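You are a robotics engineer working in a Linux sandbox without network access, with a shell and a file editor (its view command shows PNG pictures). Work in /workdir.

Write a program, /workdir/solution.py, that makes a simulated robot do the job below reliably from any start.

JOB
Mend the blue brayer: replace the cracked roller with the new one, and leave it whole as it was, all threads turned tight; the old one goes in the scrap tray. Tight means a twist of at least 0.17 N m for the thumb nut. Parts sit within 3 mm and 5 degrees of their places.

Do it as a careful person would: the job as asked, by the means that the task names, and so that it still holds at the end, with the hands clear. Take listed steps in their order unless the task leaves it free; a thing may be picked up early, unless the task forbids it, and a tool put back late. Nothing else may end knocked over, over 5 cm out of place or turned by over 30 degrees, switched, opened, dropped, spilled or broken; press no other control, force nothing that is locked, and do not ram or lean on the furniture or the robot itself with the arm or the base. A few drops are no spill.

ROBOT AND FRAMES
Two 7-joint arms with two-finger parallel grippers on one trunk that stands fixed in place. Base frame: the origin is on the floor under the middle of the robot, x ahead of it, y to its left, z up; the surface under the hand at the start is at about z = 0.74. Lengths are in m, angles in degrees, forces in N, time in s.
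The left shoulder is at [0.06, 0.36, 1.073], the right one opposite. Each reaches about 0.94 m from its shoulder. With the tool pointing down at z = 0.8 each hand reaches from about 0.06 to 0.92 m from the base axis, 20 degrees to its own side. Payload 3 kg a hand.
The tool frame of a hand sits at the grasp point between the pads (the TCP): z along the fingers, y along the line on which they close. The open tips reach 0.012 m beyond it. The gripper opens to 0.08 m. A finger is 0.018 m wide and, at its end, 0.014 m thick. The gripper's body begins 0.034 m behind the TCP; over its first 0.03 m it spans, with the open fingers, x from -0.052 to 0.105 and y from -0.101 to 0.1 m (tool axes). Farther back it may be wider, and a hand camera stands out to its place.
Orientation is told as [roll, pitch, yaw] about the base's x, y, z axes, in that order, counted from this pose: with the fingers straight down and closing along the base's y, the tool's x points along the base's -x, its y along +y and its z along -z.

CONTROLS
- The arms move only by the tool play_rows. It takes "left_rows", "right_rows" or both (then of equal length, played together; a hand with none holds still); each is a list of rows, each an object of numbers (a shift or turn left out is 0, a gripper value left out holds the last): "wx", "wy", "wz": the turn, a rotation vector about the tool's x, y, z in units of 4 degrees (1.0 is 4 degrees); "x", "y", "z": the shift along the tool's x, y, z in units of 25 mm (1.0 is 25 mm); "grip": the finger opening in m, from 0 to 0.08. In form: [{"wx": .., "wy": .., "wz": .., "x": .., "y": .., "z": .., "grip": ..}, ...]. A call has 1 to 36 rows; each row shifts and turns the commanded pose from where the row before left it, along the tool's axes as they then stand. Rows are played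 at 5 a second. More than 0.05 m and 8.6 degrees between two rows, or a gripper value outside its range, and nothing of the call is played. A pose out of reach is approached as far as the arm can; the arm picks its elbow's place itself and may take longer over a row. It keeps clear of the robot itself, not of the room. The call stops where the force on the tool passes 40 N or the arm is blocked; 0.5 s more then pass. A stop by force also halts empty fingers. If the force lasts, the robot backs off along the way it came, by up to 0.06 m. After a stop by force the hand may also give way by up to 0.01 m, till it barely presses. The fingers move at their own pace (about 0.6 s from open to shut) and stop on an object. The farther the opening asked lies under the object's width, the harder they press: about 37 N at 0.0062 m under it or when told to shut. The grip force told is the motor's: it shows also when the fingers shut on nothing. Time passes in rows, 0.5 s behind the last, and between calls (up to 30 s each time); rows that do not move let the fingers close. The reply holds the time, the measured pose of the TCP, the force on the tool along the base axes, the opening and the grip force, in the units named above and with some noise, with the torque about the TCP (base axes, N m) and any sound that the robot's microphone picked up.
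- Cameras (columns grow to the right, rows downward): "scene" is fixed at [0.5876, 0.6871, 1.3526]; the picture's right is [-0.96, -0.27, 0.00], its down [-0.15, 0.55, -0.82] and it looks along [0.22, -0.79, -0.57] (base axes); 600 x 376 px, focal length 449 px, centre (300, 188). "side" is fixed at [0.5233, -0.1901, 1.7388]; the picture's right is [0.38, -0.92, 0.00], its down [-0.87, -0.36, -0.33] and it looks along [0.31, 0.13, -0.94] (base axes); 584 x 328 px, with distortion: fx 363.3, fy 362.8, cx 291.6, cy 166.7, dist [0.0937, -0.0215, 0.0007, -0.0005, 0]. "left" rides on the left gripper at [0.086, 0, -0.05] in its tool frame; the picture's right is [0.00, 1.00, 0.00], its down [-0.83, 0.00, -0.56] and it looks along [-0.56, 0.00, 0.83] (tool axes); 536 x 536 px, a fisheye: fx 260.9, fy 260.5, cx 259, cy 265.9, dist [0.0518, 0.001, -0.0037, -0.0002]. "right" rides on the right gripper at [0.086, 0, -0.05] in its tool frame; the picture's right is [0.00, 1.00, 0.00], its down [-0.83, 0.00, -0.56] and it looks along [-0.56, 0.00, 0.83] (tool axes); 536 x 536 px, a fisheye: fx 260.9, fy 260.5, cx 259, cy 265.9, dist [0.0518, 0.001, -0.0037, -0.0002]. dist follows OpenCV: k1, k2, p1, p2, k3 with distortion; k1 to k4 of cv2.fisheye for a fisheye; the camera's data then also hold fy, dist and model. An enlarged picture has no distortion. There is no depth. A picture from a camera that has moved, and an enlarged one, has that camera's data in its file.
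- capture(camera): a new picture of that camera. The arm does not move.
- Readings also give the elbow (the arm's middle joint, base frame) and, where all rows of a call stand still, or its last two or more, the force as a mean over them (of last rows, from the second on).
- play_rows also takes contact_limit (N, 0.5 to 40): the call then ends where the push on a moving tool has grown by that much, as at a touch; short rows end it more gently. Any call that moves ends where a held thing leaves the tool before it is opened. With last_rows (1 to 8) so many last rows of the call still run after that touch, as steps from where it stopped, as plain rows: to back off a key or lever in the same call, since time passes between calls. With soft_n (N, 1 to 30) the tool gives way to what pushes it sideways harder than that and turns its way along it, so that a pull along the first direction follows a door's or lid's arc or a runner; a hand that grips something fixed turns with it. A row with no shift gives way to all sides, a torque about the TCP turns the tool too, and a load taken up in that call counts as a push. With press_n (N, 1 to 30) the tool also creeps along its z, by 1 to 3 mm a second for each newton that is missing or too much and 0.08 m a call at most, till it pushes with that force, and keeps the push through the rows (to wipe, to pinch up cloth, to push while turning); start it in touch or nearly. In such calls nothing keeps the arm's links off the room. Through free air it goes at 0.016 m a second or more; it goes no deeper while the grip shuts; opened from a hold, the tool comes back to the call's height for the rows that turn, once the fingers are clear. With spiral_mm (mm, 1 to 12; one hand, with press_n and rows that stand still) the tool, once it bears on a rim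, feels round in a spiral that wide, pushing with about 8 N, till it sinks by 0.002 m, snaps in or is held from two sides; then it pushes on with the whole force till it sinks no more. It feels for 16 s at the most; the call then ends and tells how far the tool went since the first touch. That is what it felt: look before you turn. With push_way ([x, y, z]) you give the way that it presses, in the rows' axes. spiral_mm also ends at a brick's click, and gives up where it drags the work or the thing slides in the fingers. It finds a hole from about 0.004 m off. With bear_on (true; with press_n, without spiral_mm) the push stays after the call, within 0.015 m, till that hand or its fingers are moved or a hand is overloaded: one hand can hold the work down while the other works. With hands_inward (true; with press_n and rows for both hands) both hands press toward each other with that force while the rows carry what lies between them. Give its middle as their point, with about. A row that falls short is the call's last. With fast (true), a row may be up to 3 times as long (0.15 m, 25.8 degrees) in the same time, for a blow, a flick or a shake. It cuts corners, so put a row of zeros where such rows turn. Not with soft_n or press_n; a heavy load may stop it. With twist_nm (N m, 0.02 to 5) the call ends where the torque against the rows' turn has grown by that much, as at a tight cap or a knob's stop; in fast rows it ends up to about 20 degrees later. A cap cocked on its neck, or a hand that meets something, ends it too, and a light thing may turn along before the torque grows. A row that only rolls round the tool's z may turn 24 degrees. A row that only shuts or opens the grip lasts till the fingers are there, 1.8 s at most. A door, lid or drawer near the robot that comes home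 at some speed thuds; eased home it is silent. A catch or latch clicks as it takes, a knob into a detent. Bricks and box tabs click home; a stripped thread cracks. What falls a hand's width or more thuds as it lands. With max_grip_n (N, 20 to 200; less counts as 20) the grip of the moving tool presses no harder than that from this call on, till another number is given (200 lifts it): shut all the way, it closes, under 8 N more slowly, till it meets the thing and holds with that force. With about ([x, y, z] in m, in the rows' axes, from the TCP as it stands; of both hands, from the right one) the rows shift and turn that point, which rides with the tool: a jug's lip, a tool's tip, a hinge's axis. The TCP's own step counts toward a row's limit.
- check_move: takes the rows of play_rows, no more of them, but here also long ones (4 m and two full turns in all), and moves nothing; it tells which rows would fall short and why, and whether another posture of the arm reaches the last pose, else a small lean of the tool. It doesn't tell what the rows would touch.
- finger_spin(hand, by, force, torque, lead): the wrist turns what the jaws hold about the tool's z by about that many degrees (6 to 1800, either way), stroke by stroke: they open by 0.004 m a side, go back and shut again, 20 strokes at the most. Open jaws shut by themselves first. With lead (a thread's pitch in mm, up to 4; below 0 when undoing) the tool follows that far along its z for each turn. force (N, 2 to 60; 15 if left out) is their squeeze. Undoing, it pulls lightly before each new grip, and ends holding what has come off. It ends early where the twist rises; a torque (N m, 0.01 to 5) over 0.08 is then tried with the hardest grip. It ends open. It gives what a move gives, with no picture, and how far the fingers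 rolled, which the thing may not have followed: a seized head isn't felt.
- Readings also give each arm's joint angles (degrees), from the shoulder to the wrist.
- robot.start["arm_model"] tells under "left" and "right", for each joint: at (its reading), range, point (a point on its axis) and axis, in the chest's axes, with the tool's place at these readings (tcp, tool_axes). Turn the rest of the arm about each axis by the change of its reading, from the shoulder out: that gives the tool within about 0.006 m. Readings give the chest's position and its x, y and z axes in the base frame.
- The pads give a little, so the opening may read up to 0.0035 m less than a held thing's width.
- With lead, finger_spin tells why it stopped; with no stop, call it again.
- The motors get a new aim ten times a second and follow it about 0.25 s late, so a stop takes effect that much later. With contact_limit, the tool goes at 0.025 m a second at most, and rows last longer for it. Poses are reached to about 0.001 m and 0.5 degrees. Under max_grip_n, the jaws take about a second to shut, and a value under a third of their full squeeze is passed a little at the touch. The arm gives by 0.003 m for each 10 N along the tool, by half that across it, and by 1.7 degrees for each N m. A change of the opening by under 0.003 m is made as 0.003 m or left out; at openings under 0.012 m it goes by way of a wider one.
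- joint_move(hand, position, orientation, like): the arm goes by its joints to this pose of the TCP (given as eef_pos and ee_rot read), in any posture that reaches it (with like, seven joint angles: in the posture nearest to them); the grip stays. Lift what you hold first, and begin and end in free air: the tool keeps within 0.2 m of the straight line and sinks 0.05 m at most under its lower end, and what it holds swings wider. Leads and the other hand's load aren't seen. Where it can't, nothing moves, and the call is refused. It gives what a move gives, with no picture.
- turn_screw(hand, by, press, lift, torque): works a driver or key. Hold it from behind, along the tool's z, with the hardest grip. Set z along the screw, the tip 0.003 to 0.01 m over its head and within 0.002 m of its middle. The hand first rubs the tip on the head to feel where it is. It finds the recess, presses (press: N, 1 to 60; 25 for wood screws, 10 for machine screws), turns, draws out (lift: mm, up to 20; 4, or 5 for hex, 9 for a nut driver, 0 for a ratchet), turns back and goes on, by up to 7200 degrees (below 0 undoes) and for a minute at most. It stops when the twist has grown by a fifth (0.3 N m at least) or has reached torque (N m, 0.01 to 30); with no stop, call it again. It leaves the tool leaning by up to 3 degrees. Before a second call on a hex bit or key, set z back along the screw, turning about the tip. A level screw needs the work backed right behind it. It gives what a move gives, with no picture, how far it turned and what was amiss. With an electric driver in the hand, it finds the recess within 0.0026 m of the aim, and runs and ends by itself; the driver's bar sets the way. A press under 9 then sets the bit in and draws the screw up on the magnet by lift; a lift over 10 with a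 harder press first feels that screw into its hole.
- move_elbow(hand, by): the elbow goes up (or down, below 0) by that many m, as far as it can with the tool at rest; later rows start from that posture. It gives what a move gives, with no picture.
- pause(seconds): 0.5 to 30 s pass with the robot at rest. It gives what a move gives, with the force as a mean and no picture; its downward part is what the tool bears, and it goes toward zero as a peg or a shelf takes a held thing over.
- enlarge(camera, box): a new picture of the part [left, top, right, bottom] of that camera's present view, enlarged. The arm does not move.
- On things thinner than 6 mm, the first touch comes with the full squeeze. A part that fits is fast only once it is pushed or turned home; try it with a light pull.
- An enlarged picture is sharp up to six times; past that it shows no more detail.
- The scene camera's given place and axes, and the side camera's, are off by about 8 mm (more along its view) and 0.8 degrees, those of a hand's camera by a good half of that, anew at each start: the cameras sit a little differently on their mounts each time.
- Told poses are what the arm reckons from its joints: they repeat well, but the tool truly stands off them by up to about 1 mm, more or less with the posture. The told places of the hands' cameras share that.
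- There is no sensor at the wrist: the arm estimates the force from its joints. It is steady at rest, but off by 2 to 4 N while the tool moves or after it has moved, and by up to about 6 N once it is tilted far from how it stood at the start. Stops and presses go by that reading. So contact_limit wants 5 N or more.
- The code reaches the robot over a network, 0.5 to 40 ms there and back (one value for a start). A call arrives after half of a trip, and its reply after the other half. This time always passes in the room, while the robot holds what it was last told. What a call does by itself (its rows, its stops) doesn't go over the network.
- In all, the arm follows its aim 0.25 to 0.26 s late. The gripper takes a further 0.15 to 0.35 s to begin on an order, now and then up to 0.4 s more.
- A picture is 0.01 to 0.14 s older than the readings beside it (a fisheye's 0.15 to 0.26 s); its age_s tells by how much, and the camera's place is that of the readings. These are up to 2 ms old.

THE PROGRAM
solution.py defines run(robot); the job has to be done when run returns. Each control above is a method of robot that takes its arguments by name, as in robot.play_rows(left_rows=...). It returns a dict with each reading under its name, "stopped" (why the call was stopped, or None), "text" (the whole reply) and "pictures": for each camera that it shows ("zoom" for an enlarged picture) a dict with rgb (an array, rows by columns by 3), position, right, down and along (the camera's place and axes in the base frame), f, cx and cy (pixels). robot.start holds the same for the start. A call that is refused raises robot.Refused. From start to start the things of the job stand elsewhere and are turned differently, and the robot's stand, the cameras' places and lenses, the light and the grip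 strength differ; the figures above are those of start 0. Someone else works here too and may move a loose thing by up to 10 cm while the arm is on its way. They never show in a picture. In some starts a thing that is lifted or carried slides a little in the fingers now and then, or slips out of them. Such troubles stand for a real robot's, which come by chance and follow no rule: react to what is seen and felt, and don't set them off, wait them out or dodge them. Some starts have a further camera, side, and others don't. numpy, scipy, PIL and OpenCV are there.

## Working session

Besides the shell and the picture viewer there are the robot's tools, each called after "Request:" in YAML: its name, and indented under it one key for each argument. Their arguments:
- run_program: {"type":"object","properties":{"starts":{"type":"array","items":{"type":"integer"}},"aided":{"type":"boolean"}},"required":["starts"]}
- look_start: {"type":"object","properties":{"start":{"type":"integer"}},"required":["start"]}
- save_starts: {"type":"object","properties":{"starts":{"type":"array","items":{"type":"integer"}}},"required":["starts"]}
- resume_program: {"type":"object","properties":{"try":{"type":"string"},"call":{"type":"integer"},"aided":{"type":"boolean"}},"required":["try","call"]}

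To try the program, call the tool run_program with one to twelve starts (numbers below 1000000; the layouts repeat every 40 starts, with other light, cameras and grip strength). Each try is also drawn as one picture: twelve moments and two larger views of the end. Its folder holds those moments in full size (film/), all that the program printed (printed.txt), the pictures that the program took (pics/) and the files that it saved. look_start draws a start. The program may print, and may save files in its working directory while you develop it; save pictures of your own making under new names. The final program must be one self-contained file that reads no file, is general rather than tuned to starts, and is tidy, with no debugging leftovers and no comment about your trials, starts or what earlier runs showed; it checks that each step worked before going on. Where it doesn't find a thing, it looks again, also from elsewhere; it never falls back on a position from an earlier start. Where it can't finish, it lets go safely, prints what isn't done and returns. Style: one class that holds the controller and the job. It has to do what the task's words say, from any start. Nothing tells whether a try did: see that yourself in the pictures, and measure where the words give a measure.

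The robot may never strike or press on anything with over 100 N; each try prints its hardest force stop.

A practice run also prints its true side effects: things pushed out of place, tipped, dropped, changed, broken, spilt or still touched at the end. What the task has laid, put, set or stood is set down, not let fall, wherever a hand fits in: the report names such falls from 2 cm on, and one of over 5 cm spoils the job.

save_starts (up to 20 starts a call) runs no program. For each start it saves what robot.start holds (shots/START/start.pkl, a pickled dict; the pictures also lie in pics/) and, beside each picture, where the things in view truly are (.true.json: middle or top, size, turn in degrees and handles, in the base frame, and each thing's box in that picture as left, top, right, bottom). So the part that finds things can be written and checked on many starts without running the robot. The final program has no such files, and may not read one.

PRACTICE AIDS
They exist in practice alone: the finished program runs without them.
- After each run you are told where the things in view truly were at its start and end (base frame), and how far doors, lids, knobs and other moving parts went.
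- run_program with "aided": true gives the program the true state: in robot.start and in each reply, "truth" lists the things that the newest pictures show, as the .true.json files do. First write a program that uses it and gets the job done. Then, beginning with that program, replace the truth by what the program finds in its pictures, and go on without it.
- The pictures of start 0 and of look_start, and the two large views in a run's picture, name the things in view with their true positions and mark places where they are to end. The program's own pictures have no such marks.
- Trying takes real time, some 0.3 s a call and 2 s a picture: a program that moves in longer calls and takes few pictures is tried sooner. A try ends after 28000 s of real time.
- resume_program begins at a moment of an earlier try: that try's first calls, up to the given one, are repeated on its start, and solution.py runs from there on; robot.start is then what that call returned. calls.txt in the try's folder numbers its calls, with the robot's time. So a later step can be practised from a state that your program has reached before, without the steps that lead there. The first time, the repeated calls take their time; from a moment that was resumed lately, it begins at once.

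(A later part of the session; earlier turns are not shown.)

```bash
cd /workdir/src; cat geo.py fit.py
```

```text
"""Mends the brayer: swaps its cracked roller for the new one and puts the old one in the scrap tray.

The left hand steadies the brayer by its handle while the right one works on it. Things are found in the hand
cameras' pictures by their colours and outlines, and are looked at again just before each grip and each fitting.
Places are 4 x 4 matrices in the base frame, in m; the sizes of parts are given in mm.
"""
import collections
import functools
import itertools
import math
import operator
from types import SimpleNamespace

import cv2
import numpy as np
from numpy.linalg import inv as inverse
from scipy.ndimage import maximum_filter, maximum_filter1d, minimum_filter, uniform_filter1d
from scipy.optimize import least_squares
from scipy.spatial.transform import Rotation

TABLE = 0.74
DOWN = np.diag([-1.0, 1.0, -1.0])       # tool axes when roll, pitch and yaw are all zero
CORNERS = np.array([(x, y, z) for x in (-1, 1) for y in (-1, 1) for z in (-1, 1)])


# ---------------------------------------------------------------- poses

def pose(position=(0, 0, 0), axes=np.eye(3)):
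    out = np.eye(4)
    out[:3, :3], out[:3, 3] = axes, position
    return out


def turn(axis, degrees):
    return pose(axes=Rotation.from_euler(axis, degrees, degrees=True).as_matrix())


def flat(x, y, yaw, z=TABLE):
    return pose((x, y, z)) @ turn("z", yaw)


def upright(position, yaw):
    """A tool pose with the fingers straight down."""
    return pose(position) @ turn("z", yaw) @ pose(axes=DOWN)


def raised(a, height):
    return pose((0, 0, height)) @ a


def sliding(about, shift):
    """The motion on the table by x and y with a turn by yaw about the place of a pose."""
    return pose(about[:3, 3]) @ flat(*shift, 0) @ pose(-about[:3, 3])


def backed(tool, length):
    return tool @ pose((0, 0, -length))


def carry(a, points):
    return np.asarray(points, float) @ a[:3, :3].T + a[:3, 3]


def nudge(a, step):
    """The pose shifted and turned along its own axes (three lengths, a rotation vector)."""
    return a @ pose(step[:3], Rotation.from_rotvec(step[3:]).as_matrix())


def offset(a, b):
    """The step that nudge needs to get from a to b."""
    d = inverse(a) @ b
    return np.r_[d[:3, 3], Rotation.from_matrix(d[:3, :3]).as_rotvec()]


def apart(a, b):
    """How far two poses differ, in m and in degrees."""
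    step = offset(a, b)
    return np.linalg.norm(step[:3]), math.degrees(np.linalg.norm(step[3:]))


def yaw_of(a):
    return math.degrees(math.atan2(a[1, 0], a[0, 0]))


def wrap(degrees):
    return (degrees + 180) % 360 - 180


# ---------------------------------------------------------------- shapes made of boxes and rods

def box(x0, x1, y0, y1, z0, z1, axis=None):
    lo, hi = np.minimum([x0, y0, z0], [x1, y1, z1]), np.maximum([x0, y0, z0], [x1, y1, z1])
    return SimpleNamespace(mid=(lo + hi) / 2000, half=(hi - lo) / 2000, axis=axis)


def rod(axis, start, end, radius, a=0.0, b=0.0):
    """A cylinder along the axis 0, 1 or 2; a and b are its other two coordinates."""
    spans = [(a - radius, a + radius), (b - radius, b + radius)]
    spans.insert(axis, (start, end))
    return box(*spans[0], *spans[1], *spans[2], axis=axis)


def pair(x0, x1, *rest):
    return [box(x0, x1, *rest), box(-x0, -x1, *rest)]


def shifted(solids, place):
    return [SimpleNamespace(mid=s.mid + place[:3, 3], half=s.half, axis=s.axis) for s in solids]


def distance(solids, points):
    """Signed distance from each point to the nearest solid."""
    best = np.full(points.shape[:-1], np.inf)
    for s in solids:
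        rel = np.abs(points - s.mid)
        if s.axis is None:
            gaps = rel - s.half
        else:
            i, j = (s.axis + 1) % 3, (s.axis + 2) % 3
            gaps = np.stack([rel[..., s.axis] - s.half[s.axis], np.hypot(rel[..., i], rel[..., j]) - s.half[i]], -1)
        best = np.minimum(best, np.linalg.norm(np.maximum(gaps, 0), axis=-1) + np.minimum(gaps.max(-1), 0))
    return best


def hidden(solids, points, eye):
    """Which points have a solid between them and the eye."""
    ray = eye - points
    ray = np.where(np.abs(ray) < 1e-9, 1e-9, ray)
    out = np.zeros(len(points), bool)
    for s in solids:
        rel = points - s.mid
        t0, t1 = (-s.half - rel) / ray, (s.half - rel) / ray
        enter, leave = np.minimum(t0, t1).max(1), np.maximum(t0, t1).min(1)
        if s.axis is not None:
            across = [(s.axis + 1) % 3, (s.axis + 2) % 3]
            p, d = rel[:, across], ray[:, across]
            a, b = (d * d).sum(1), (p * d).sum(1)
            disc = b * b - a * ((p * p).sum(1) - s.half[across[0]] ** 2)
            root = np.sqrt(np.maximum(disc, 0))
            enter, leave = np.maximum(enter, (-b - root) / a), np.minimum(leave, (-b + root) / a)
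        out |= (leave > np.maximum(enter, 0)) & (enter < 1)
    return out


def rim(s, side, pitch):
    """Points round one end of a rod, with the two directions that lead out of it there."""
    i, j = (s.axis + 1) % 3, (s.axis + 2) % 3
    angles = np.linspace(0, 2 * np.pi, max(12, int(2 * np.pi * s.half[i] / pitch)), endpoint=False)
    radial = np.outer(np.cos(angles), np.eye(3)[i]) + np.outer(np.sin(angles), np.eye(3)[j])
    axial = np.tile(side * np.eye(3)[s.axis], (len(angles), 1))
    return s.mid + radial * s.half[i] + axial * s.half[s.axis], radial, axial


def along(s, axis, pitch):
    count = max(1, round(2 * s.half[axis] / pitch))
    return s.mid + np.outer((np.arange(count) + 0.5) / count * 2 - 1, np.eye(3)[axis] * s.half[axis])


def shape(solids, holes=(), pitch=0.0025):
    """A rigid part: its solids, and points along its sharp outer edges and round its holes' mouths."""
    edges = []
    for s in solids:
        if s.axis is not None:
            edges += [rim(s, side, pitch) for side in (-1, 1)]
            continue
        for axis in range(3):
            line = along(s, axis, pitch)
            for a, b in ((-1, -1), (-1, 1), (1, -1), (1, 1)):
                n1, n2 = a * np.eye(3)[(axis + 1) % 3], b * np.eye(3)[(axis + 2) % 3]
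                edges.append((line + (n1 + n2) * s.half, np.tile(n1, (len(line), 1)), np.tile(n2, (len(line), 1))))
    points, n1, n2 = (np.concatenate(c) for c in zip(*edges))
    free = np.all([distance(solids, points + 3e-4 * n) > 0 for n in (n1 + n2, n1 - n2, n2 - n1)], axis=0)
    edges = [(points[free], n1[free], n2[free])] + [rim(s, side, pitch / 2) for s in holes for side in (-1, 1)]
    points, n1, n2 = (np.concatenate(c) for c in zip(*edges))
    bounds = box(*1000 * np.c_[points.min(0), points.max(0)].ravel())
    return SimpleNamespace(solids=solids, points=points, tangents=np.cross(n1, n2), outward=n1 + n2, pitch=pitch,
                           bounds=bounds, radius=np.linalg.norm(bounds.half))


def gap_between(a, at_a, b, at_b):
    """The least distance between two placed shapes; exact only where it is under 4 cm."""
    least = 0.04
    if math.dist(carry(at_a, a.bounds.mid), carry(at_b, b.bounds.mid)) > a.radius + b.radius + least:
        return least
    for one, other, relation in ((a, b, inverse(at_b) @ at_a), (b, a, inverse(at_a) @ at_b)):
        points = carry(relation, one.points)
        points = points[np.all(np.abs(points - other.bounds.mid) < other.bounds.half + least, axis=1)]
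        if len(points):
            least = min(least, distance(other.solids, points).min())
    return least


def outline(part, eye):
    """The edge and silhouette points of a part that an eye (in the part's axes) can see, with tangents."""
    groups = [(part.points, part.tangents, part.outward)]
    for s in part.solids:
        if s.axis is None:
            continue
        axial = np.eye(3)[s.axis]
        to_eye = (eye - s.mid) * (1 - axial)
        span, radius = np.linalg.norm(to_eye), s.half[(s.axis + 1) % 3]
        if span > 1.5 * radius:
            line = along(s, s.axis, part.pitch)
            for side in (-1, 1):
                n = (radius * to_eye + side * math.sqrt(span ** 2 - radius ** 2) * np.cross(axial, to_eye)) / span ** 2
                groups.append((line + radius * n, np.tile(axial, (len(line), 1)), np.tile(n, (len(line), 1))))
    points, tangents, outward = (np.concatenate(c) for c in zip(*groups))
    seen = ~hidden(part.solids, points + 1.5e-4 * outward, eye)
    return points[seen], tangents[seen]


# ---------------------------------------------------------------- pictures

def project(lens, points):
    """Pixels of points given in the camera's axes (right, down, along)."""
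    x, y, z = points[..., 0], points[..., 1], points[..., 2]
    if lens.get("model") == "fisheye":
        r = np.hypot(x, y) + 1e-12
        angle = np.arctan2(r, z)
        scale = angle * np.polyval([*lens["dist"][::-1], 1], angle ** 2) / r
    else:
        scale = 1 / np.maximum(z, 1e-4)
    return np.stack([lens["cx"] + lens["f"] * x * scale, lens["cy"] + lens.get("fy", lens["f"]) * y * scale], -1)


def sample(image, pixels):
    grid = pixels.reshape(-1, pixels.shape[-2], 2).astype(np.float32)
    out = cv2.remap(image, grid, None, cv2.INTER_LINEAR, borderMode=cv2.BORDER_REPLICATE)
    return out.reshape(*pixels.shape[:-1], *image.shape[2:])
from geo import *

DRAWS = np.random.default_rng(0).normal(size=(4000, 6)) * np.linspace(0, 1, 4000)[:, None] ** 0.2


def edge_image(rgb):
    """Brightness and two colour differences, lightly smoothed."""
    mix = np.float32([[0.33, 0.34, 0.33], [1, -1, 0], [0.5, 0.5, -1]])
    return cv2.GaussianBlur(cv2.transform((rgb.astype(np.float32) / 255) ** 0.7, mix), (0, 0), 0.8)


def in_picture(view, points):
    """Which points of the room this view shows, behind none of its screens."""
    local = carry(inverse(view.camera), points)
    pixels = project(view.lens, local)
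    seen = np.all((pixels > 4) & (pixels < np.array(view.rgb.shape[1::-1]) - 5), axis=1)
    seen &= local[:, 2] > 0.52 * np.linalg.norm(local, axis=1)
    for solids, at in view.screens:
        seen[seen] = ~hidden(solids, carry(inverse(at), points[seen]), (inverse(at) @ view.camera)[:3, 3])
    return seen


def in_sight(view, part, place):
    """The part's outline points that this view shows, with their tangents, in the part's axes."""
    points, tangents = outline(part, (inverse(place) @ view.camera)[:3, 3])
    seen = in_picture(view, carry(place, points))
    return points[seen], tangents[seen]


def trace(view, points, tangents, pivot, local):
    """Pixels and normals of an outline, pixels per metre, and its motion along the normals as the pivot is nudged."""
    def pixels_of(step, where):
        return project(view.lens, carry(inverse(view.camera) @ nudge(pivot, step) @ local, where))

    pixels = pixels_of(np.zeros(6), points)
    way = pixels_of(np.zeros(6), points + 1e-4 * tangents) - pixels
    normal = way[:, ::-1] * [1, -1] / (np.linalg.norm(way, axis=1, keepdims=True) + 1e-12)
    slope = np.stack([((pixels_of(step, points) - pixels) * normal).sum(1) for step in 1e-5 * np.eye(6)], 1) / 1e-5
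    scale = view.lens["f"] / np.linalg.norm(carry(pivot @ local, points) - view.camera[:3, 3], axis=1)
    return pixels, normal, scale, slope


def edges_across(view, pixels, normal, reach):
    """For each point, the offsets and strengths of the picture's edges along its normal."""
    steps = np.arange(-reach - 2, reach + 3)
    line = pixels[:, None] + steps[:, None] * normal[:, None]
    side = normal[:, None, ::-1] * [1.5, -1.5]
    before, middle, after = (sample(view.image, line + k * side) for k in (-1, 0, 1))
    profile = (before + middle + after) / 3
    across = np.linalg.norm(profile[:, 2:] - profile[:, :-2], axis=-1) / 2
    lengthwise = np.linalg.norm(after - before, axis=-1)[:, 2:-2] / 3
    a, b, c = across[:, :-2], across[:, 1:-1], across[:, 2:]
    peak = (b > a) & (b >= c) & (b > 2 * lengthwise)
    offsets = steps[2:-2] + np.where(peak, (a - c) / np.where(peak, 2 * (a - 2 * b + c), 1), 0)
    return offsets, peak * b ** 2 / (b ** 2 + 0.015 ** 2)


def hunt(views, part, pivot, local, slack, width):
    """A few distinct nudges within the slack that lay most of the outline on edges."""
    steps, total, count = DRAWS * slack, np.zeros(len(DRAWS)), 1
    for view in views:
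        points, tangents = in_sight(view, part, pivot @ local)
        every = 1 + len(points) // 300
        if len(points) >= 8:
            pixels, normal, scale, slope = trace(view, points[::every], tangents[::every], pivot, local)
            moves = np.clip(np.round(np.einsum("dk,nk->dn", steps, slope)), -150, 150).astype(int)
            reach = np.abs(moves).max() + 1
            strength = edges_across(view, pixels, normal, reach)[1]
            near = max(1, round(0.7 * width * np.median(scale)))
            strength = uniform_filter1d(maximum_filter1d(strength, 2 * near + 1, axis=1), 2 * near + 1, axis=1)
            total += every * strength[np.arange(len(pixels)), moves + reach].sum(1)
            count += len(points)
    merit, best = total / count - 0.004 * (DRAWS ** 2).sum(1), []
    for _ in range(3):
        best.append(steps[merit.argmax()])
        merit[np.linalg.norm((steps - best[-1]) * [1, 1, 1, 0.03, 0.03, 0.03], axis=1) < 2.5 * width] = -1
    return best


def polish(views, part, pivot, local, slack, width, step):
    """Draws the outline onto the nearest edges; gives the nudge and the share of the outline that lies on edges."""
    prior = 1 / slack ** 2
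    for stage, spread in enumerate(np.geomspace(width, 0.00025, 9)):
        if stage % 5 == 0:
            shown = [(view, *in_sight(view, part, nudge(pivot, step) @ local)) for view in views]
        matrix, vector, support = np.diag(prior), -prior * step, [np.zeros(10)]
        for view, points, tangents in shown:
            if len(points) >= 8:
                pixels, normal, scale, slope = trace(view, points, tangents, nudge(pivot, step), local)
                sigma = np.maximum(spread * scale, 0.7)[:, None]
                offsets, strength = edges_across(view, pixels, normal, int(min(2.5 * sigma.max(), 40)) + 1)
                pull = strength * np.exp(-0.5 * (offsets / sigma) ** 2)
                total = pull.sum(1)
                weight = total / (total + 0.3) / (3 * sigma[:, 0]) ** 2
                matrix = matrix + slope.T @ (slope * weight[:, None])
                vector = vector + slope.T @ ((pull * offsets).sum(1) / (total + 1e-9) * weight)
                support.append((strength * (np.abs(offsets) < 2.2 * sigma)).max(1))
        step = step + np.linalg.solve(matrix, vector)
    return step, float(np.concatenate(support).mean())


def fit(views, part, place, slack, pivot=None):
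    """The place at which the part's outline best meets the pictures' edges, and the share of it that does.

    slack holds the likely errors of the given place along and about the pivot's axes, in mm and degrees.
    """
    pivot = place if pivot is None else pivot
    local = inverse(pivot) @ place
    slack = np.r_[np.array(slack[:3]) / 1000, np.radians(slack[3:])] + 1e-6
    width = np.clip(0.3 * slack[:3].max(), 0.0006, 0.002)
    starts = [np.zeros(6)] + hunt(views, part, pivot, local, slack, width)
    results = [polish(views, part, pivot, local, slack, width, step) for step in starts]
    step, share = max(results, key=lambda r: r[1] - 0.002 * ((r[0] / slack) ** 2).sum())
    return nudge(pivot, step) @ local, share


def agree(seen, part, place, known):
    """The one place on the table, and the correction of the camera, that bring several sightings of a part to agree.

    seen holds each sighting's views and the place that they gave; known is the correction made before.
    """
    sights = []
    for views, own in seen:
        for view in views:
            points = in_sight(view, part, own)[0][::10]
            if len(points):
                sights.append((view.camera, points, carry(inverse(view.camera) @ own, points), len(views)))

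    def unpack(x):
        return place @ flat(x[0] / 1000, x[1] / 1000, x[2], 0), nudge(np.eye(4), x[3:] / 1000)

    def misses(x):
        at, correction = unpack(x)
        out = [offset(np.eye(4), known @ correction) / (0.005, 0.005, 0.005, 0.01, 0.01, 0.01)]
        for camera, points, theirs, shared in sights:
            ours = carry(inverse(camera @ correction) @ at, points)
            miss = ours * (np.linalg.norm(theirs, axis=1) / np.linalg.norm(ours, axis=1))[:, None] - theirs
            out.append(miss.ravel() / 0.0003 * math.sqrt(8 / len(points) / shared))
        return np.concatenate(out)

    return unpack(least_squares(misses, np.zeros(9)).x)
```

```bash
cd /workdir/src; cat find.py parts.py plan.py
```

```text
from fit import *

CELL = 0.003
GROUND = np.stack(np.meshgrid(np.arange(0.3, 1.26, CELL), np.arange(-0.72, 0.72, CELL), indexing="ij"), -1)
GROUND = np.dstack([GROUND, np.full(GROUND.shape[:2], TABLE)])


def plan_view(view):
    """The picture laid on the table: its brightness and blueness against the table's, and its edges' directions."""
    pixels = project(view.lens, carry(inverse(view.camera), GROUND))
    fine = sample(view.image, cv2.resize(pixels, None, fx=2, fy=2))
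    gx, gy = (cv2.Sobel(fine, cv2.CV_32F, *order, scale=1 / 8) for order in ((0, 1), (1, 0)))
    edges = np.dstack([(gy * gy - gx * gx).sum(-1), -2 * (gx * gy).sum(-1)])
    power = np.linalg.norm(edges, axis=-1)
    edges /= (np.maximum(power, 2 * cv2.GaussianBlur(power, (0, 0), 2.5)) + 0.01 ** 2)[..., None]
    edges = cv2.resize(cv2.GaussianBlur(edges, (0, 0), 1), None, fx=0.5, fy=0.5)
    seen = in_picture(view, GROUND.reshape(-1, 3)).reshape(GROUND.shape[:2])
    colour = np.log(sample(cv2.GaussianBlur(view.rgb.astype(np.float32), (0, 0), 1.5), pixels) + 8)
    span = np.linalg.norm(GROUND - view.camera[:3, 3] - 0.2 * view.camera[:3, 2], axis=-1)[seen]
    nearby = colour[seen][span < np.percentile(span, 25)]
    colour -= np.median(nearby[nearby.sum(1) > np.percentile(nearby.sum(1), 40)], axis=0)
    return SimpleNamespace(camera=view.camera, seen=seen, edges=edges[..., 0] + 1j * edges[..., 1],
                           light=colour.mean(-1), blue=colour[..., 2] - colour[..., 0])


def search(plan, clear, item, where, yaws, level):
    """The likeliest places of a thing that lies at this level over the table, best first, each with its score.

    Only the clear cells of the plan view count, and the thing's origin has to be in one of the cells marked in where.
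    """
    eye, patches = plan.camera[:3, 3], item.patches
    edges, tint = plan.edges * clear, np.clip(plan.blue / item.tint, -1, 1) * clear
    if len(patches):
        where = where & maximum_filter(tint > 0.6, 21)
    tile = max(8, int(0.26 * (eye[2] - TABLE) / CELL))
    cells, stride = np.argwhere(where), [where.shape[1], 1]
    turned = [(yaw, flat(0, 0, yaw, level) @ item.rest) for yaw in yaws]

    @functools.lru_cache(maxsize=None)
    def marks(way):
        points, tangents = outline(item.part, np.array(way) * 0.1)
        low = np.flatnonzero(carry(item.rest, points)[:, 2] < 0.06)
        low = low[::1 + len(low) // 200]
        return len(low), np.r_[points[low], points[low] + 1e-3 * tangents[low], patches[:, :3]]

    found = []
    for key in np.unique(cells // tile, axis=0):
        mine = cells[np.all(cells // tile == key, axis=1)]
        centre = np.round(mine.mean(0)).astype(int)
        origin = GROUND[tuple(centre)]
        for yaw, lying in turned:
            way = (eye - origin) @ lying[:3, :3]
            count, points = marks(tuple(np.round(4 * way / np.linalg.norm(way))))
            points = carry(lying, points) + origin
            scale = (eye[2] - TABLE) / (eye[2] - points[:, 2])
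            shadow = eye[:2] + (points[:, :2] - eye[:2]) * scale[:, None]
            runs = (shadow[count:2 * count] - shadow[:count]) @ [1, 1j]
            weights = np.conj(runs ** 2) / (np.abs(runs) + 1e-9) / np.abs(runs).sum()
            shifts = np.round((mine - centre) * scale.mean()).astype(int)
            at = np.round((shadow - GROUND[0, 0, :2]) / CELL).astype(int) @ stride + (shifts @ stride)[:, None]
            score = (2 * np.einsum("sn,n", edges.take(at[:, :count], mode="clip"), weights).real
                     + np.einsum("sn,n", tint.take(at[:, 2 * count:], mode="clip"), patches[:, 3]))
            found.append((score.max(), *(origin[:2] + shifts[score.argmax()] * CELL / scale.mean()), yaw))
    kept = []
    for score, x, y, yaw in sorted(found, reverse=True):
        if len(kept) < 5 and all(math.hypot(x - k[1], y - k[2]) > 0.015 or abs(wrap(yaw - k[3])) > 20 for k in kept):
            kept.append((score, x, y, yaw))
    return [(score, flat(x, y, yaw, TABLE + level) @ item.rest) for score, x, y, yaw in kept]
from geo import *

# ---------------------------------------------------------------- the hand and the things on the table

HAND_SOLIDS = [box(-21, 21, -102, 102, -110, -33), box(-53, -29, -18, 18, -83, -45), rod(2, -270, -110, 47)]
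HAND = shape(HAND_SOLIDS + [box(76, 113, -18, 18, -87, -48), box(21, 76, -18, 18, -100, -70)], pitch=0.008)


@functools.lru_cache(maxsize=None)
def jaws(millimetres):
    """The two fingers at this opening."""
    half, solids = millimetres / 2, []
    for side in (-1, 1):
        solids += [box(-10, 10, side * half, side * (half + 15), -12, 12.5),
                   box(-11, 11, side * (half + 4), side * (half + 28), -34, -10)]
    return shape(solids, pitch=0.005)


# The brayer's axes: the origin on the table midway between the studs, x along the roller, y along the handle.
FRAME = [box(-65, 65, -12.6, 12.6, 22, 36), *pair(53.3, 65, -37.4, -12.6, 17, 36),
         *pair(53.3, 65, -46.3, -37.4, 17, 27), *pair(53.3, 65, -57.5, -46.3, 17, 36),
         *pair(53.5, 64.7, -56.5, -45, 0, 17), *pair(53.5, 64.7, 0.3, 11, 0, 22),
         rod(2, 36, 51.8, 3, -50), rod(2, 36, 51.8, 3, 50), rod(1, 12.6, 30.7, 8, 0, 27.4)]
HANDLE = [rod(1, 30.7, 142, 13.7, 0, 27.4)]
ROLLER = shape([rod(0, -49.5, 49.5, 21.9), rod(0, -51, 51, 20.5), rod(0, -64, 64, 3.4)])
KEEPER = shape([box(-64.8, 64.8, -12.7, 12.4, 0, 5.1), *pair(53.3, 64.8, -56.7, -12.7, 0, 5.1),
                box(-12.9, 12.9, -10.4, 2.6, 5.1, 19.7)], [rod(2, 0, 5.1, 3.4, -50), rod(2, 0, 5.1, 3.4, 50)])
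NUT = shape([rod(2, 6.5, 15, 12.75), rod(2, 15, 16, 11.7), rod(2, 0, 6.5, 8.4)], [rod(2, 0, 16, 3.3)], 0.0012)
CRADLE = shape([box(-65, 65, -63, 63, 0, 6), *pair(53.3, 65, -63, 63, 6, 27), *pair(53.3, 65, -63, -44.5, 27, 36),
                *pair(53.3, 65, -35.5, 35.5, 27, 36), *pair(53.3, 65, 44.5, 63, 27, 36)])
TRAY = shape([box(-88, 88, -58, 58, 0, 4), *pair(87, 90, -57, 57, 0, 30), box(-87, 87, 57, 60, 0, 30),
              box(-87, 87, -60, -57, 0, 30)], pitch=0.004)
BOARD = shape([box(0, 2, -210, 210, 0, 297)], pitch=0.005)

ROLLER_RADIUS = 0.0219
HOLD = pose((0, 0.122, 0.026)) @ turn("x", -20) @ upright((0, 0, 0), -90)     # the left tool on the handle
HOLD_LOOK = upright((0, 0.09, 0.105), -90)                                    # and where it looks before that
NUT_ON_SIDE = pose((-0.008, 0, 0.01275)) @ turn("y", 90)
NUT_ON_HEAD = pose((0, 0, 0.016)) @ turn("y", 180)
NUT_LEVEL = 0.022           # height of the right tool over a nut's seat while it turns the nut
STROKE = 120                # degrees that a nut is turned between two grips
FREE_RISE = 0.006           # a nut that has left its thread rests this high over its seat
STROKES_TO_FREE = 19
LYING = (4, 4, 0, 0, 0, 3)  # how far off, in mm and degrees, a first find of something flat on the table may be


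def grip(point, yaw, lean, depth):
    """A tool pose in a part's axes that stops short of the point by depth, leaning about its closing line."""
    return backed(upright(point, yaw) @ turn("y", lean), depth)


def patch(weight, solid):
    """Points on a flat box and just round it, weighted so that they sum up how its colour stands out."""
    wide = solid.half > 0
    inner = np.stack(np.meshgrid(*[np.linspace(-h, h, 7) if h else [0.0] for h in solid.half]), -1).reshape(-1, 3)
    border = inner[np.any(np.abs(inner[:, wide]) > 0.99 * solid.half[wide], axis=1)]
    outer = border / np.maximum(solid.half, 1e-9) * (solid.half + 0.012)
    weights = np.r_[np.full(len(inner), weight / len(inner)), np.full(len(outer), -weight / len(outer))]
    return np.c_[solid.mid + np.r_[0.85 * inner, outer], weights]


def thing(name, part, bulk=None, tint=1.0, patches=(), period=360, rest=np.eye(4), spins=(np.eye(4),),
          slack=LYING, lies=(), **more):
    """Something on the table.

    part is the outline that pictures show, bulk what is to be kept clear of, tint how much bluer than the table its
    patches are. It lies in the pose rest, looks alike after period degrees, and is as good after any of its spins.
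    A part that has fallen may have come to rest in any of its lies.
    """
    return SimpleNamespace(name=name, part=part, bulk=shape(bulk or part.solids, pitch=0.006), tint=tint, period=period,
                           patches=np.concatenate([np.zeros((0, 4)), *(patch(*p) for p in patches)]), rest=rest,
                           spins=spins, slack=slack, lies=lies, place=None, mounted=False, fallen=False, room=0.0015, **more)


def roller(name, tint):
    """The first grips are those that also suit the brayer, where the hand leans away from the bar."""
    return thing(name, ROLLER, tint=tint, patches=[(1, box(-51, 51, -22, 22, 0, 0))], period=180,
                 rest=pose((0, 0, ROLLER_RADIUS)), slack=(4, 4, 4, 0, 3, 3), width=0.043, opening=0.056,
                 lies=[turn("y", tilt) for tilt in (0, -18, 18)], fallen_slack=(4, 4, 5, 0, 7, 4),
                 spins=[turn("x", roll) @ turn("z", yaw) for roll in (0, -10, 10, -18, 18, -27, 27) for yaw in (0, 180)],
                 grips=[grip((x, 0, 0), 0, lean, 0.006) for lean in (0, -15, 15, -24, 30, 40) for x in (0, -0.02, 0.02, -0.036, 0.036)],
                 seat=pose((0, -0.042, 0.031)), seat_spin=turn("x", 25), seat_grips=3, hovers=(0.034, 0.013), sunk=0.0025)


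def lug_grips(height):
    return [grip((0, -0.004, height + 0.0125), yaw, lean, 0.008) for lean in (0, -18, 18, 35) for yaw in (90, 270)]


WHOLE_GRIPS = lug_grips(0.036)      # on the brayer: by the keeper's lug while that is fast, else by the handle's root
OPENED_GRIPS = [grip((0, 0.045, 0.0274), yaw, lean, 0.003) for lean in (0, -18, 18) for yaw in (90, 270)]
CAGES = [grip((0, 0, 0), 0, lean, depth) for depth in (0.017, 0.022, 0.026) for lean in (0, -22, 25)]    # over a roller's top
AXLE_OPENING = 0.02
AXLE_GRIPS = [grip((0.068, 0, 0.004), 0, lean, 0) for lean in (30, 40, 48)]


def keeper():
    return thing("keeper plate", KEEPER, tint=0.18, width=0.0253, opening=0.036, grips=lug_grips(0),
                 lies=[turn("xy", tilts) for tilts in ((0, 0), (18, 0), (-18, 0), (0, 15), (0, -15))], fallen_slack=(4, 4, 5, 7, 7, 4),
                 patches=[(0.6, box(-65, 65, -12, 12, 5, 5)), *((0.2, arm) for arm in pair(54, 64, -56, -26, 5, 5))],
                 seat=pose((0, 0, 0.036)), seat_spin=np.eye(4), seat_grips=1, hovers=(0.026, 0.0185), sunk=0.0025)


def nut(name, x, first_yaw):
    """first_yaw is where a stroke begins, in the brayer's axes, so that the right hand stays clear of the left."""
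    return thing(name, NUT, tint=-0.3, patches=[(1, box(-9, 9, -9, 9, 12, 12))], period=1, width=0.024, opening=0.036,
                 slack=(4, 4, 0, 0, 0, 0), tight_rise=0.0, fallen_slack=(3, 3, 3, 8, 8, 0),
                 lies=[np.eye(4), NUT_ON_HEAD, *(turn("z", yaw) @ NUT_ON_SIDE for yaw in range(0, 360, 30))],
                 spins=[turn("z", yaw) for yaw in range(0, 360, 30)], first_yaw=first_yaw,
                 grips=[grip((0, 0, 0.011), 0, lean, depth) for lean, depth in ((0, 0.0105), (-15, 0.008), (30, 0.008))],
                 seat=pose((x, 0, 0.041)), seat_spin=turn("z", 90), seat_grips=1, hovers=(0.02, 0.013), sunk=0.008)


def brayer():
    """Its height seems uncertain till the cameras are calibrated on it."""
    return thing("brayer", shape(FRAME), slack=(4, 4, 5, 0, 0, 3), tint=0.18, width=0.026, opening=0.036,
                 patches=[(0.5, box(-65, 65, -64, 6, 36, 36)), (-0.3, box(-11, 11, 50, 140, 27, 27)),
                          *((-0.15, top) for top in pair(40, 60, -10, 10, 52, 52))])


def fixtures():
    return (thing("instruction board", BOARD, [box(-3, 40, -225, 225, -10, 305)], 0.15,
                  [(1, box(0, 0, -210, 210, 0, 40))], rest=turn("y", 27), slack=(4, 15, 3, 1, 0.5, 2)),
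            thing("scrap tray", TRAY, tint=-0.25, patches=[(1, box(-90, 90, -60, 60, 15, 15))], period=180),
            thing("roller cradle", CRADLE, period=180))
from parts import *

# ---------------------------------------------------------------- the arms

SIDE = {"left": 1, "right": -1}
OTHER = {"left": "right", "right": "left"}
SHOULDER = {hand: np.array([0.06, 0.36 * side, 1.073]) for hand, side in SIDE.items()}
REST = {hand: upright((0.62, 0.48 * side, 0.95), 0) for hand, side in SIDE.items()}
POSTURE = [-12, 12, 0, 118, 0, 48, -12]        # the joints at rest, with the elbow straight up
LOOKOUTS = {hand: [upright((x, y * side, z), yaw * side) for x, y, z, yaw in (
    (0.70, 0.20, 1.0, 0), (0.66, 0.40, 0.98, 15), (0.72, 0.03, 0.99, -20), (0.62, 0.25, 0.93, 0), (0.72, 0.28, 0.93, -70))]
    for hand, side in SIDE.items()}
OUTLOOKS = {hand: [upright((0.6, y * side, 1.03), -15 * side) @ turn("y", -30) for y in (0.14, 0.3)]
            for hand, side in SIDE.items()}          # the hand leans back, so that its camera shows the whole board
HOVER = 0.045               # the hand takes its last look this far from a grip
TRIES = 6

# A way to handle a part: grip is the tool's pose in the part's axes, tool its pose in the room.
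Way = collections.namedtuple("Way", "hand grip cost tool", defaults=(None,))
by_cost = operator.attrgetter("cost")


def middle_yaw(hand, point):
    """The yaw at which the wrist is midway between its stops."""
    way = point - SHOULDER[hand]
    return math.degrees(math.atan2(way[1], way[0])) - 45 * SIDE[hand]


def lean_and_yaw(hand, tool):
    """The tool's lean as a rotation vector, and its yaw counted within the wrist's range."""
    up = -tool[:3, 2]
    sine = math.hypot(up[0], up[1])
    lean = np.array([-up[1], up[0], 0]) * math.atan2(sine, up[2]) / max(sine, 1e-9)
    yaw, middle = math.degrees(math.atan2(-tool[1, 0] - tool[0, 1], tool[1, 1] - tool[0, 0])), middle_yaw(hand, tool[:3, 3])
    return lean, middle + wrap(yaw - middle)


def wrist(hand, tool):
    """Where the forearm ends."""
    bend = backed(tool, 0.207)[:3, 3]
    across = SHOULDER[hand] - bend - ((SHOULDER[hand] - bend) @ tool[:3, 2]) * tool[:3, 2]
    return bend + 0.088 * across / np.linalg.norm(across)


def stretch(hand, tool):
    return math.dist(SHOULDER[hand], wrist(hand, tool))


def arms_apart(tools, spare):
    """Whether, seen from above, each forearm stays as far from the other hand as the robot demands."""
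    for hand in SIDE:
        forearm = np.linspace(wrist(hand, tools[hand]), SHOULDER[hand], 20)
        if np.linalg.norm((forearm - backed(tools[OTHER[hand]], 0.16)[:3, 3])[:, :2], axis=1).min() < 0.19 + spare:
            return False
    return True


def reaches(hand, tool, spare=0.0):
    return stretch(hand, tool) < 0.697 - spare and abs(lean_and_yaw(hand, tool)[1] - middle_yaw(hand, tool[:3, 3])) < 145


def awkwardness(hand, tool):
    lean, yaw = lean_and_yaw(hand, tool)
    return (0.6 * np.linalg.norm(lean) + abs(yaw - middle_yaw(hand, tool[:3, 3]) - 45 * SIDE[hand]) / 1500
            + 10 * max(stretch(hand, tool) - 0.675, 0))


def plain_ways(hands, grips):
    return [Way(hand, g, 5 * abs(g[0, 3])) for hand in hands for g in grips]


def seat_ways(part):
    """The ways in which the right hand can fit a part."""
    return plain_ways(["right"], part.grips[:part.seat_grips])


def line(hand, a, b, step):
    """Tool poses from a, not included, straight to b, no two farther apart than one row may take."""
    (lean0, yaw0), (lean1, yaw1) = lean_and_yaw(hand, a), lean_and_yaw(hand, b)
    swing = abs(yaw1 - yaw0) + math.degrees(np.linalg.norm(lean1 - lean0))
    count = max(1, math.ceil(max(apart(a, b)[0] / step, swing / 8) - 1e-6))
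    return [pose(a[:3, 3] + t * (b[:3, 3] - a[:3, 3]), Rotation.from_rotvec(lean0 + t * (lean1 - lean0)).as_matrix())
            @ upright((0, 0, 0), yaw0 + t * (yaw1 - yaw0)) for t in np.arange(1, count + 1) / count]


def row(a, b):
    step = offset(a, b)
    return dict(zip(("x", "y", "z", "wx", "wy", "wz"), np.r_[step[:3] / 0.025, np.degrees(step[3:]) / 4].tolist()))


def rolls(degrees, step=24):
    """Rows that add so many degrees to the yaw of an upright tool."""
    count = math.ceil(abs(degrees) / step)
    return [{"wz": -degrees / count / 4} for _ in range(count)]


def hand_bodies(tool, opening):
    return [(HAND, tool), (jaws(round(1000 * opening)), tool)]


def lowest(bodies):
    """Height of the lowest point of these placed shapes over the table."""
    return min((body.points @ at[2, :3]).min() + at[2, 3] for body, at in bodies) - TABLE


def least_gap(bodies, others):
    return min((gap_between(*body, *other) for body in bodies for other in others), default=0.04)
```

```bash
cd /workdir/src; cat debug.py mock.py sum.sh allmock.sh vw.py ed.py t11.py
```

```text
from main import *
import pickle,base64,time,traceback,sys
np.set_printoptions(suppress=True,precision=1,linewidth=220)
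SEED=0; CHAOS=None; UPTO=None; RESUME=None; SAVE=True; LOG=None
def show(p): return '-' if p is None else '%s%s'%(np.round(p[:3,3]*1000,1),np.round(Rotation.from_matrix(p[:3,:3]).as_euler('xyz',degrees=True),1))
_fit=fit; FITS=[]
def fit(views,part,place,slack,pivot=None):
    out=_fit(views,part,place,slack,pivot); FITS.append((place,slack,pivot,*out)); return out
class Logged(Mender):
    n=0; depth=0; k=0
    def say(s,*a): print('%4d %6.1f'%(s.n,s.readings['time_s'])+' '*s.depth,*a,file=LOG,flush=True)
    def call(s,control,**a):
        if control=='joint_move': s.say('joint_move',a['hand'],s.readings[a['hand']+'_joint angles'])
        rep=super().call(control,**a); s.n+=1
        if control=='joint_move': s.say('   ->',rep['stopped'],s.readings[a['hand']+'_joint angles'],s.readings[a['hand']+'_eef_pos'])
        extra=[l for l in rep['text'].split('\n') if l.strip() and 'joints allow' not in l and l.split(':')[0].split('_')[0] not in('left','right','time','chest position','chest axes','left joints','right joints')]
        if control=='play_rows' and (rep['stopped'] or extra):
            s.say('!',{k:v for k,v in a.items() if 'rows' not in k},rep['stopped'],[e[:200] for e in extra],'F',rep['right_contact_force'],rep['left_contact_force'],'T',rep['right_ft_torque'])
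        return rep
    def follow(s,hand,goal):
        if CHAOS and s.load and s.load.name.split()[-1] in CHAOS and s.drops.get(s.load.name,0)<CHAOS[s.load.name.split()[-1]] and s.rng.random()<.8:
            s.drops[s.load.name]=s.drops.get(s.load.name,0)+1
            path=[s.tool(hand)]
            for g in s.route(hand,goal): path+=line(hand,path[-1],g,.016)
            rows=[row(a,b) for a,b in zip(path,path[1:])]; k=int(s.rng.integers(2,len(rows)+1)) if len(rows)>2 else len(rows)
            rows=rows[:k+2]; rows[k-1]['grip']=s.load.width+.008
            s.play(hand,rows); s.say('INJECTED slip',k,len(path),show(s.load.place)); s.play(hand,[{'z':-1}]); s.play(hand,[{'grip':0}])
            return False
        return super().follow(hand,goal)
    def truth(s,item):
        name={'brayer':'brayer frame','instruction board':'leaflet'}.get(item.name,item.name.replace('near ','').replace('far ',''))
        T=[t for t in s.readings.get('truth',[]) if t['name']==name and 'centre' in t]
        if not T or item.place is None: return ''
        c={'brayer frame':(0,.042,.026),'keeper plate':(0,-.022,.010),'thumb nut':(0,0,.008),'scrap tray':(0,0,.015),'roller cradle':(0,0,.018)}.get(name,(0,0,0))
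        p=carry(item.place,c) if name!='leaflet' else carry(item.place@turn('y',-27),(.0965,0,.13))
        t=min(T,key=lambda t:np.linalg.norm(p-t['centre']))
        return 'err%s yaw %.1f/%s tilt %s'%(np.round((p-t['centre'])*1000,1),yaw_of(item.place),t['yaw'],t['tilt'])
    def keep(s,views,item,tag,extra=None):
        if not SAVE or not views: return
        s.k+=1; name='v%03d_%d_%s_%s'%(s.k,s.n,item.name.replace(' ',''),tag)
        pickle.dump(dict(views=[dict(lens={k:v for k,v in v.lens.items() if k!='rgb'},jpg=cv2.imencode('.jpg',v.rgb,[1,96])[1],camera=v.camera,screens=v.screens,fingers=v.fingers) for v in views],
            part=item.part,name=item.name,fits=list(FITS),place=item.place,truth=s.readings.get('truth'),extra=extra),open(name+'.pkl','wb'))
    def match(s,views,item,slack,pivot=None):
        before=item.place; FITS.clear(); ok=super().match(views,item,slack,pivot)
        st=offset(before,item.place)
        s.say('match',item.name,len(views),ok,'share',[round(f[-1],2) for f in FITS],'step',np.r_[st[:3]*1000,np.degrees(st[3:])],s.truth(item)); s.keep(views,item,'match'); return ok
    def spot(s,hand,view,plan,item):
        FITS.clear(); t=time.process_time(); ok=super().spot(hand,view,plan,item)
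        s.say('spot',hand,item.name,ok,show(item.place),s.truth(item),'cpu %.1f'%(time.process_time()-t),sorted([round(f[-1],2) for f in FITS])[::-1][:8]); s.keep([view],item,'spot',s.table); return ok
    def look(s,hand,points):
        views=super().look(hand,points); s.looks=getattr(s,'looks',[])+[views]; s.looks=s.looks[-5:]; return views
    def spot_fallen(s,hand,view,plan,item):
        s.looks=[]; ok=super().spot_fallen(hand,view,plan,item); s.keep([view]+sum(s.looks,[]),item,'fallen',dict(table=s.table,obstacles=s.obstacles(item))); return ok
    def calibrate(s,hand):
        FITS.clear(); ok=super().calibrate(hand); s.say('calib',hand,ok,show(s.correction[hand]),[round(f[-1],2) for f in FITS],s.truth(s.brayer),s.table); return ok
    def steer(s,hand,goal):
        n=s.n; super().steer(hand,goal); st=offset(goal,s.tool(hand))
        if np.linalg.norm(st[:3])>.0006: s.say('steer miss',s.n-n,np.r_[st[:3]*1000,np.degrees(st[3:])])
    def state(s):
        return dict(n=s.n,places=[i.place for i in s.things],mounted=[i.mounted for i in s.things],extra=[{k:v for k,v in vars(i).items() if k in('tight_rise',)} for i in s.things],
            lens={h:{**l,'rgb':np.zeros((l['rgb'].shape[0],1,0))} for h,l in s.lens.items()},readings={k:v for k,v in s.readings.items() if k not in('pictures','arm_model','truth')},
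            **{k:getattr(s,k) for k in('eye','correction','table','steadied','home','bench')})
    def restore(s,d):
        for i,m,e in zip(s.things,d['mounted'],d['extra']): i.mounted=m; vars(i).update(e)
        s.brayer.place=d['places'][s.things.index(s.brayer) if 0 else 2]; s.mount(s.old,s.old.mounted)
        for i,p in zip(s.things,d['places']): i.place=p
        for k in('n','lens','eye','correction','table','steadied','home','bench'): setattr(s,k,d[k])
        s.readings={**d['readings'],**s.readings}
    def run(s):
        steps=[s.look_round,s.steady_brayer]
        for p in s.nuts: steps.append(lambda p=p:(s.unscrew(p),s.set_aside(p,seat_ways(p))))
        steps+=[lambda:(s.steady_brayer(),s.set_aside(s.keeper,seat_ways(s.keeper)),s.release_brayer()),s.scrap_old_roller,s.steady_brayer]
        for p in (s.new,s.keeper,*s.nuts): steps.append(lambda p=p:s.bring(p))
        steps+=[s.release_brayer,s.put_brayer_back]
        first=0; s.drops={}; s.rng=np.random.default_rng(int(s.readings['pictures']['left']['rgb'].sum()) if 'left' in s.readings.get('pictures',{}) else SEED)
        if RESUME: first,d=pickle.loads(base64.b64decode(RESUME)); s.restore(d)
        try:
            for i in range(first,UPTO or len(steps)):
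                pickle.dump((i,s.state()),open('state%02d.pkl'%i,'wb')); s.say('=========== STEP',i,'cpu %.0f'%time.process_time(),s.readings['left_joint angles'],s.readings['right_joint angles']); steps[i]()
            pickle.dump((i+1,s.state()),open('state%02d.pkl'%(i+1),'wb')); s.say('ALL DONE'); print('done')
        except Exception: s.say('FAILED'); traceback.print_exc(file=LOG); print('FAILED step',i,'call',s.n,traceback.format_exc().strip().split('\n')[-1])
        s.depth=0
        if not UPTO: s.withdraw()
def brief(a):
    if isinstance(a,np.ndarray) and a.shape==(4,4): return show(a)
    if isinstance(a,Way): return 'Way(%s,%s)'%(a.hand,show(a.tool) if a.tool is not None else '')
    if isinstance(a,(list,tuple)): return '[%s]'%','.join(map(brief,a[:2]))
    if isinstance(a,(float,np.floating)): return '%.4f'%a
    return getattr(a,'name',None) or ('' if isinstance(a,(dict,SimpleNamespace)) else str(a))
def traced(name,enter):
    def f(s,*a,**k):
        if enter: s.say(name,*map(brief,a))
        s.depth+=1
        try: out=getattr(Mender,name)(s,*a,**k)
        finally: s.depth-=1
        if not enter: s.say(name,*map(brief,a[:2]),'->',brief(out),'gaps',s.gap('left'),s.gap('right'),'F',s.readings['right_contact_force'])
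        elif out is not None: s.say(name,'->',brief(out))
        return out
    setattr(Logged,name,f)
for name in 'take lay scrap set_aside bring insert unscrew screw_down find retrieve roll_clear drag_near look_closely'.split(): traced(name,True)
for name in 'choose_bench ease close_on seated nut_rise lift_off turn_down'.split(): traced(name,False)
def run(robot):
    global LOG
    LOG=open('log.txt','w'); Logged(robot).run(); LOG.close()
import sys,time,traceback,pickle
from main import *
import data
from dbg import show
class Refused(Exception): pass
class Fake:
    Refused=Refused
    def __init__(s,st):
        s.T={h:pose(st[h+'_eef_pos'],DOWN) for h in SIDE}; s.g={h:.08 for h in SIDE}; s.t=0; s.calls=0; s.m=None; s.worst={}
        s.start=s.read()
    def read(s,stopped=None):
        d={'stopped':stopped,'time_s':s.t}
        for h in SIDE:
            d[h+'_eef_pos']=s.T[h][:3,3].tolist(); d[h+'_ee_rot']=Rotation.from_matrix(s.T[h][:3,:3]@DOWN).as_euler('xyz',degrees=True).tolist(); d[h+'_finger_gap']=s.g[h]
            d[h+'_joint angles']=[0]*7; d[h+'_contact_force']=[0,0,0]; d[h+'_ft_torque']=[0,0,0]
        return d
    def pause(s,seconds): s.t+=seconds; s.calls+=1; return s.read()
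    def play_rows(s,left_rows=None,right_rows=None,**o):
        s.calls+=1; stopped=None; m=s.m
        if left_rows and right_rows: assert len(left_rows)==len(right_rows)
        s.t+=.5+.2*len(left_rows or right_rows)
        for h,rows in (('left',left_rows),('right',right_rows)):
            if rows is not None: assert 1<=len(rows)<=36
            for r in rows or []:
                st=np.array([r.get(k,0) for k in ('x','y','z','wx','wy','wz')])*([.025]*3+[math.radians(4)]*3)
                only=not np.any(st[:5])
                assert np.linalg.norm(st[:3])<=.05 and math.degrees(np.linalg.norm(st[3:]))<=(24.001 if only else 8.6),r
                s.T[h]=nudge(s.T[h],st)
                if not reaches(h,s.T[h],-.008) and np.any(st): s.worst['reach '+m.stage+h]=np.round(s.T[h][:3,3],3)
                if 'grip' in r:
                    s.t+=.6
                    if r['grip']==0:
                        cands=[(np.linalg.norm(s.T[h][:3,3]-carry(m.truth(i),p)),w,i) for i,p,w in [(m.brayer,HOLD[:3,3],.0273),(m.brayer,(0,-.004,.055),.0253),(m.brayer,(0,.045,.027),.0273)]+[(i,(0,0,0) if i.part is ROLLER else (0,0,.02),i.width) for i in m.parts]+[(m.new,(x,0,0),.0068) for x in (-.07,.07) if s.g[h]==AXLE_OPENING]]
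                        d,w,i=min(cands,key=lambda c:c[0]-(.01 if c[1]>.02 and c[1]<.028 else 0)); s.g[h]=w if d<.05 else 0; s.on=i
                    else: s.g[h]=r['grip']
                if h=='right' and only and st[5] and s.g[h]==.024 and s.on in m.nuts:
                    k=s.on.name; m.rise[k]=min(m.rise[k]-math.degrees(st[5])/360e3,.0063)
                    if m.rise[k]<0: m.rise[k]=0; stopped='twist'; break
            if 'spiral_mm' in o and h=='right': s.T[h]=raised(s.T[h],m.seat_of(m.load)[2,3]+(.006 if m.load.part is NUT else 0)-m.load.place[2,3])
        return s.read(stopped)
class Mock(Mender):
    def __init__(s,robot,T):
        super().__init__(robot); robot.m=s; s.stage=''; s.events=[]
        s.T={'brayer':T['brayer'],'new roller':T['new'],'scrap tray':T['tray'],'roller cradle':T.get('cradle'),'instruction board':T['board']@turn('y',27) if 'board' in T else None}
        s.rise={n.name:0 for n in s.nuts}; s.table={'front':T['tray'][0,3]-.19,'right':T['tray'][1,3]-.80}
    def truth(s,i):
        if i is s.load: return i.place
        if i.mounted: return s.T['brayer']@i.seat
        return s.T.get(i.name)
    def mount(s,p,m):
        super().mount(p,m)
        if not m: s.T[p.name]=p.place
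    def back_out(s,hand,opening):
        if s.load: s.T[s.load.name]=flat(*s.load.place[:2,3],yaw_of(s.load.place),s.load.place[2,3]+.0015 if s.load.part is ROLLER else TABLE); s.events.append('%s:%s(%.2f,%.2f,%d)'%(hand[0],s.load.name[:3],*s.load.place[:2,3],yaw_of(s.load.place))) if s.stage!='close_brayer' or np.linalg.norm(s.load.place[:2,3]-s.brayer.place[:2,3])>.05 else 0
        super().back_out(hand,opening)
    def best_shift(s,*a):
        t=time.process_time(); p=super().best_shift(*a)
        if p: s.events.append('SHIFT%s c%.2f cpu%.0f'%(np.round(p.shift,3),p.cost,time.process_time()-t))
        return p
    def roll_clear(s,item): s.rolling=True; r=super().roll_clear(item); s.rolling=False; return r
    def drag_near(s,item):
        s.dragging=True; r=super().drag_near(item); s.dragging=False; return r
    def confirm(s,hand,item):
        if getattr(s,'rolling',0) or getattr(s,'dragging',0): s.T[item.name]=item.place
        return super().confirm(hand,item)
    def look(s,hand,points): s.call('pause',seconds=.5); return []
    def match(s,views,item,slack,pivot=None):
        if item is not s.load: item.place=s.truth(item)
        return True
    def survey(s,items,hands=None,lookouts=LOOKOUTS):
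        s.travel((hands or s.free_hands())[0],lookouts[(hands or s.free_hands())[0]][0])
        for i in items: i.place=s.truth(i)
    def calibrate(s,hand):
        s.lens[hand]=1; super().calibrate(hand); return True
    def nut_rise(s,part): s.play("right", s.regrip(part, 90)[:-1]); return s.rise[part.name]
    def screw_down(s,part): s.T[part.name]=part.place; return super().screw_down(part)
    def lift_off(s,part):
        super().lift_off(part); s.load=part; s.ease('right',raised(s.tool('right'),.008)); return True
for n in ('look_round','open_brayer','scrap_old_roller','close_brayer','put_brayer_back'):
    def w(s,n=n): s.stage=n; t=time.process_time(); getattr(Mender,n)(s); s.cpu=getattr(s,'cpu',[])+[round(time.process_time()-t,1)]
    setattr(Mock,n,w)
def layouts():
    try: return pickle.load(open('layouts.pkl','rb'))
    except OSError:
        L={n:T for n,V,T in data.scenes('start')}; pickle.dump(L,open('layouts.pkl','wb')); return L
if __name__=='__main__':
    L=layouts()
    for n in map(int,sys.argv[1:]):
        T=L[n]
        if not {'brayer','new','tray'}<=set(T): print(n,'incomplete',list(T)); continue
        st=pickle.load(open(f'/workdir/shots/{n}/start.pkl','rb'))
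        r=Fake(st); m=Mock(r,T); print('==',n,'B(%.2f,%.2f,%d)'%(*T['brayer'][:2,3],yaw_of(T['brayer'])),'N(%.2f,%.2f,%d)'%(*T['new'][:2,3],yaw_of(T['new'])),'front %.2f'%m.table['front'],end=' ')
        try: m.run()
        except Exception: traceback.print_exc()
        print('   ',' '.join(m.events),'| t %.0f calls %d cpu'%(r.t,r.calls),m.cpu,r.worst,flush=True)
#!/bin/bash
# sum.sh RUN : short digest of the logs of a batch
for d in /workdir/runs/$1_start*; do echo "## $(basename $d) $(grep -c . $d/log.txt)"; grep -E "$2" $d/log.txt | cut -c1-${3:-170}; done
export OMP_NUM_THREADS=1 OPENBLAS_NUM_THREADS=1; cd /workdir/src
(timeout 570 python3 mock.py $(seq 0 19) > m0.txt 2>&1 &  timeout 570 python3 mock.py $(seq 20 39) > m1.txt 2>&1; wait); cat m0.txt m1.txt | sed 's/The brayer is mended.*/OK/; s/Not done.*//; s/0\.\([0-9][0-9]\)/\1/g; s/ calls [0-9]*//; s/ {}//; s/ front//' | awk '/^==/{printf "%s", $0; next}{print}' | tr -s ' ' > m.txt
"""vw.py out.png cols size files... : overlays of saved views"""
import sys,glob,pickle
from dbg import *
def views_of(f):
    d=pickle.load(open(f,'rb')); out=[]
    for v in d['views']:
        rgb=cv2.imdecode(v['jpg'],1); out.append(SimpleNamespace(lens={**v['lens'],'rgb':rgb},rgb=rgb,image=edge_image(rgb),camera=v['camera'],screens=v['screens'],fingers=v['fingers']))
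    return d,out
if __name__=='__main__':
    ims=[]
    for f in sys.argv[4:]:
        d,V=views_of(f)
        for v in V:
            im=overlay(v,[(d['part'],d['place'])] if d['place'] is not None else [],k=2 if int(sys.argv[3])>450 else 1)
            cv2.putText(im,f.split('start')[-1][:-4]+' %.2f'%max([x[-1] for x in d['fits']]+[0]),(5,20*im.shape[0]//500),0,im.shape[0]/900,(255,0,255),1+im.shape[0]//800); ims.append(im)
    sheet(sys.argv[1],ims,int(sys.argv[2]),int(sys.argv[3]))
import sys
def sub(f,a,b,n=1):
    s=open(f).read()
    if s.count(a)!=n: print('MISMATCH',f,s.count(a),a[:70]); return
    open(f,'w').write(s.replace(a,b))
def between(f,start,end,new):
    s=open(f).read(); i=s.index(start); j=s.index(end,i); open(f,'w').write(s[:i]+new+s[j:])
from mock import *
L=layouts()
def mk(n):
    st=pickle.load(open(f'/workdir/shots/{n}/start.pkl','rb')); r=Fake(st); m=Mock(r,L[n]); m.look_round(); return m
if __name__=='__main__':
  m=mk(6); b=m.brayer.place
  print([(h,reaches(h,t,.008)) for h,t,_ in m.work_poses(b)])
  for it in m.things:
    if it.place is not None and it is not m.brayer: print(it.name,show(it.place),[round(1000*least_gap([w],[(it.bulk,it.place)])) for w in m.work_space(b)])
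  m=mk(0)
  for it in m.things:
    if it.place is not None: print(it.name,show(it.place))
  it=m.new
  for g in it.grips:
    for sp in it.spins:
        t=it.place@sp@g
        if reaches('right',t): print(show(g),show(sp),reaches('right',backed(t,HOVER)),round(1000*gap_between(HAND,t,it.bulk,it.place)),round(1000*lowest(hand_bodies(t,it.opening))),round(1000*m.hand_room('right',t,it.opening,it)))
```

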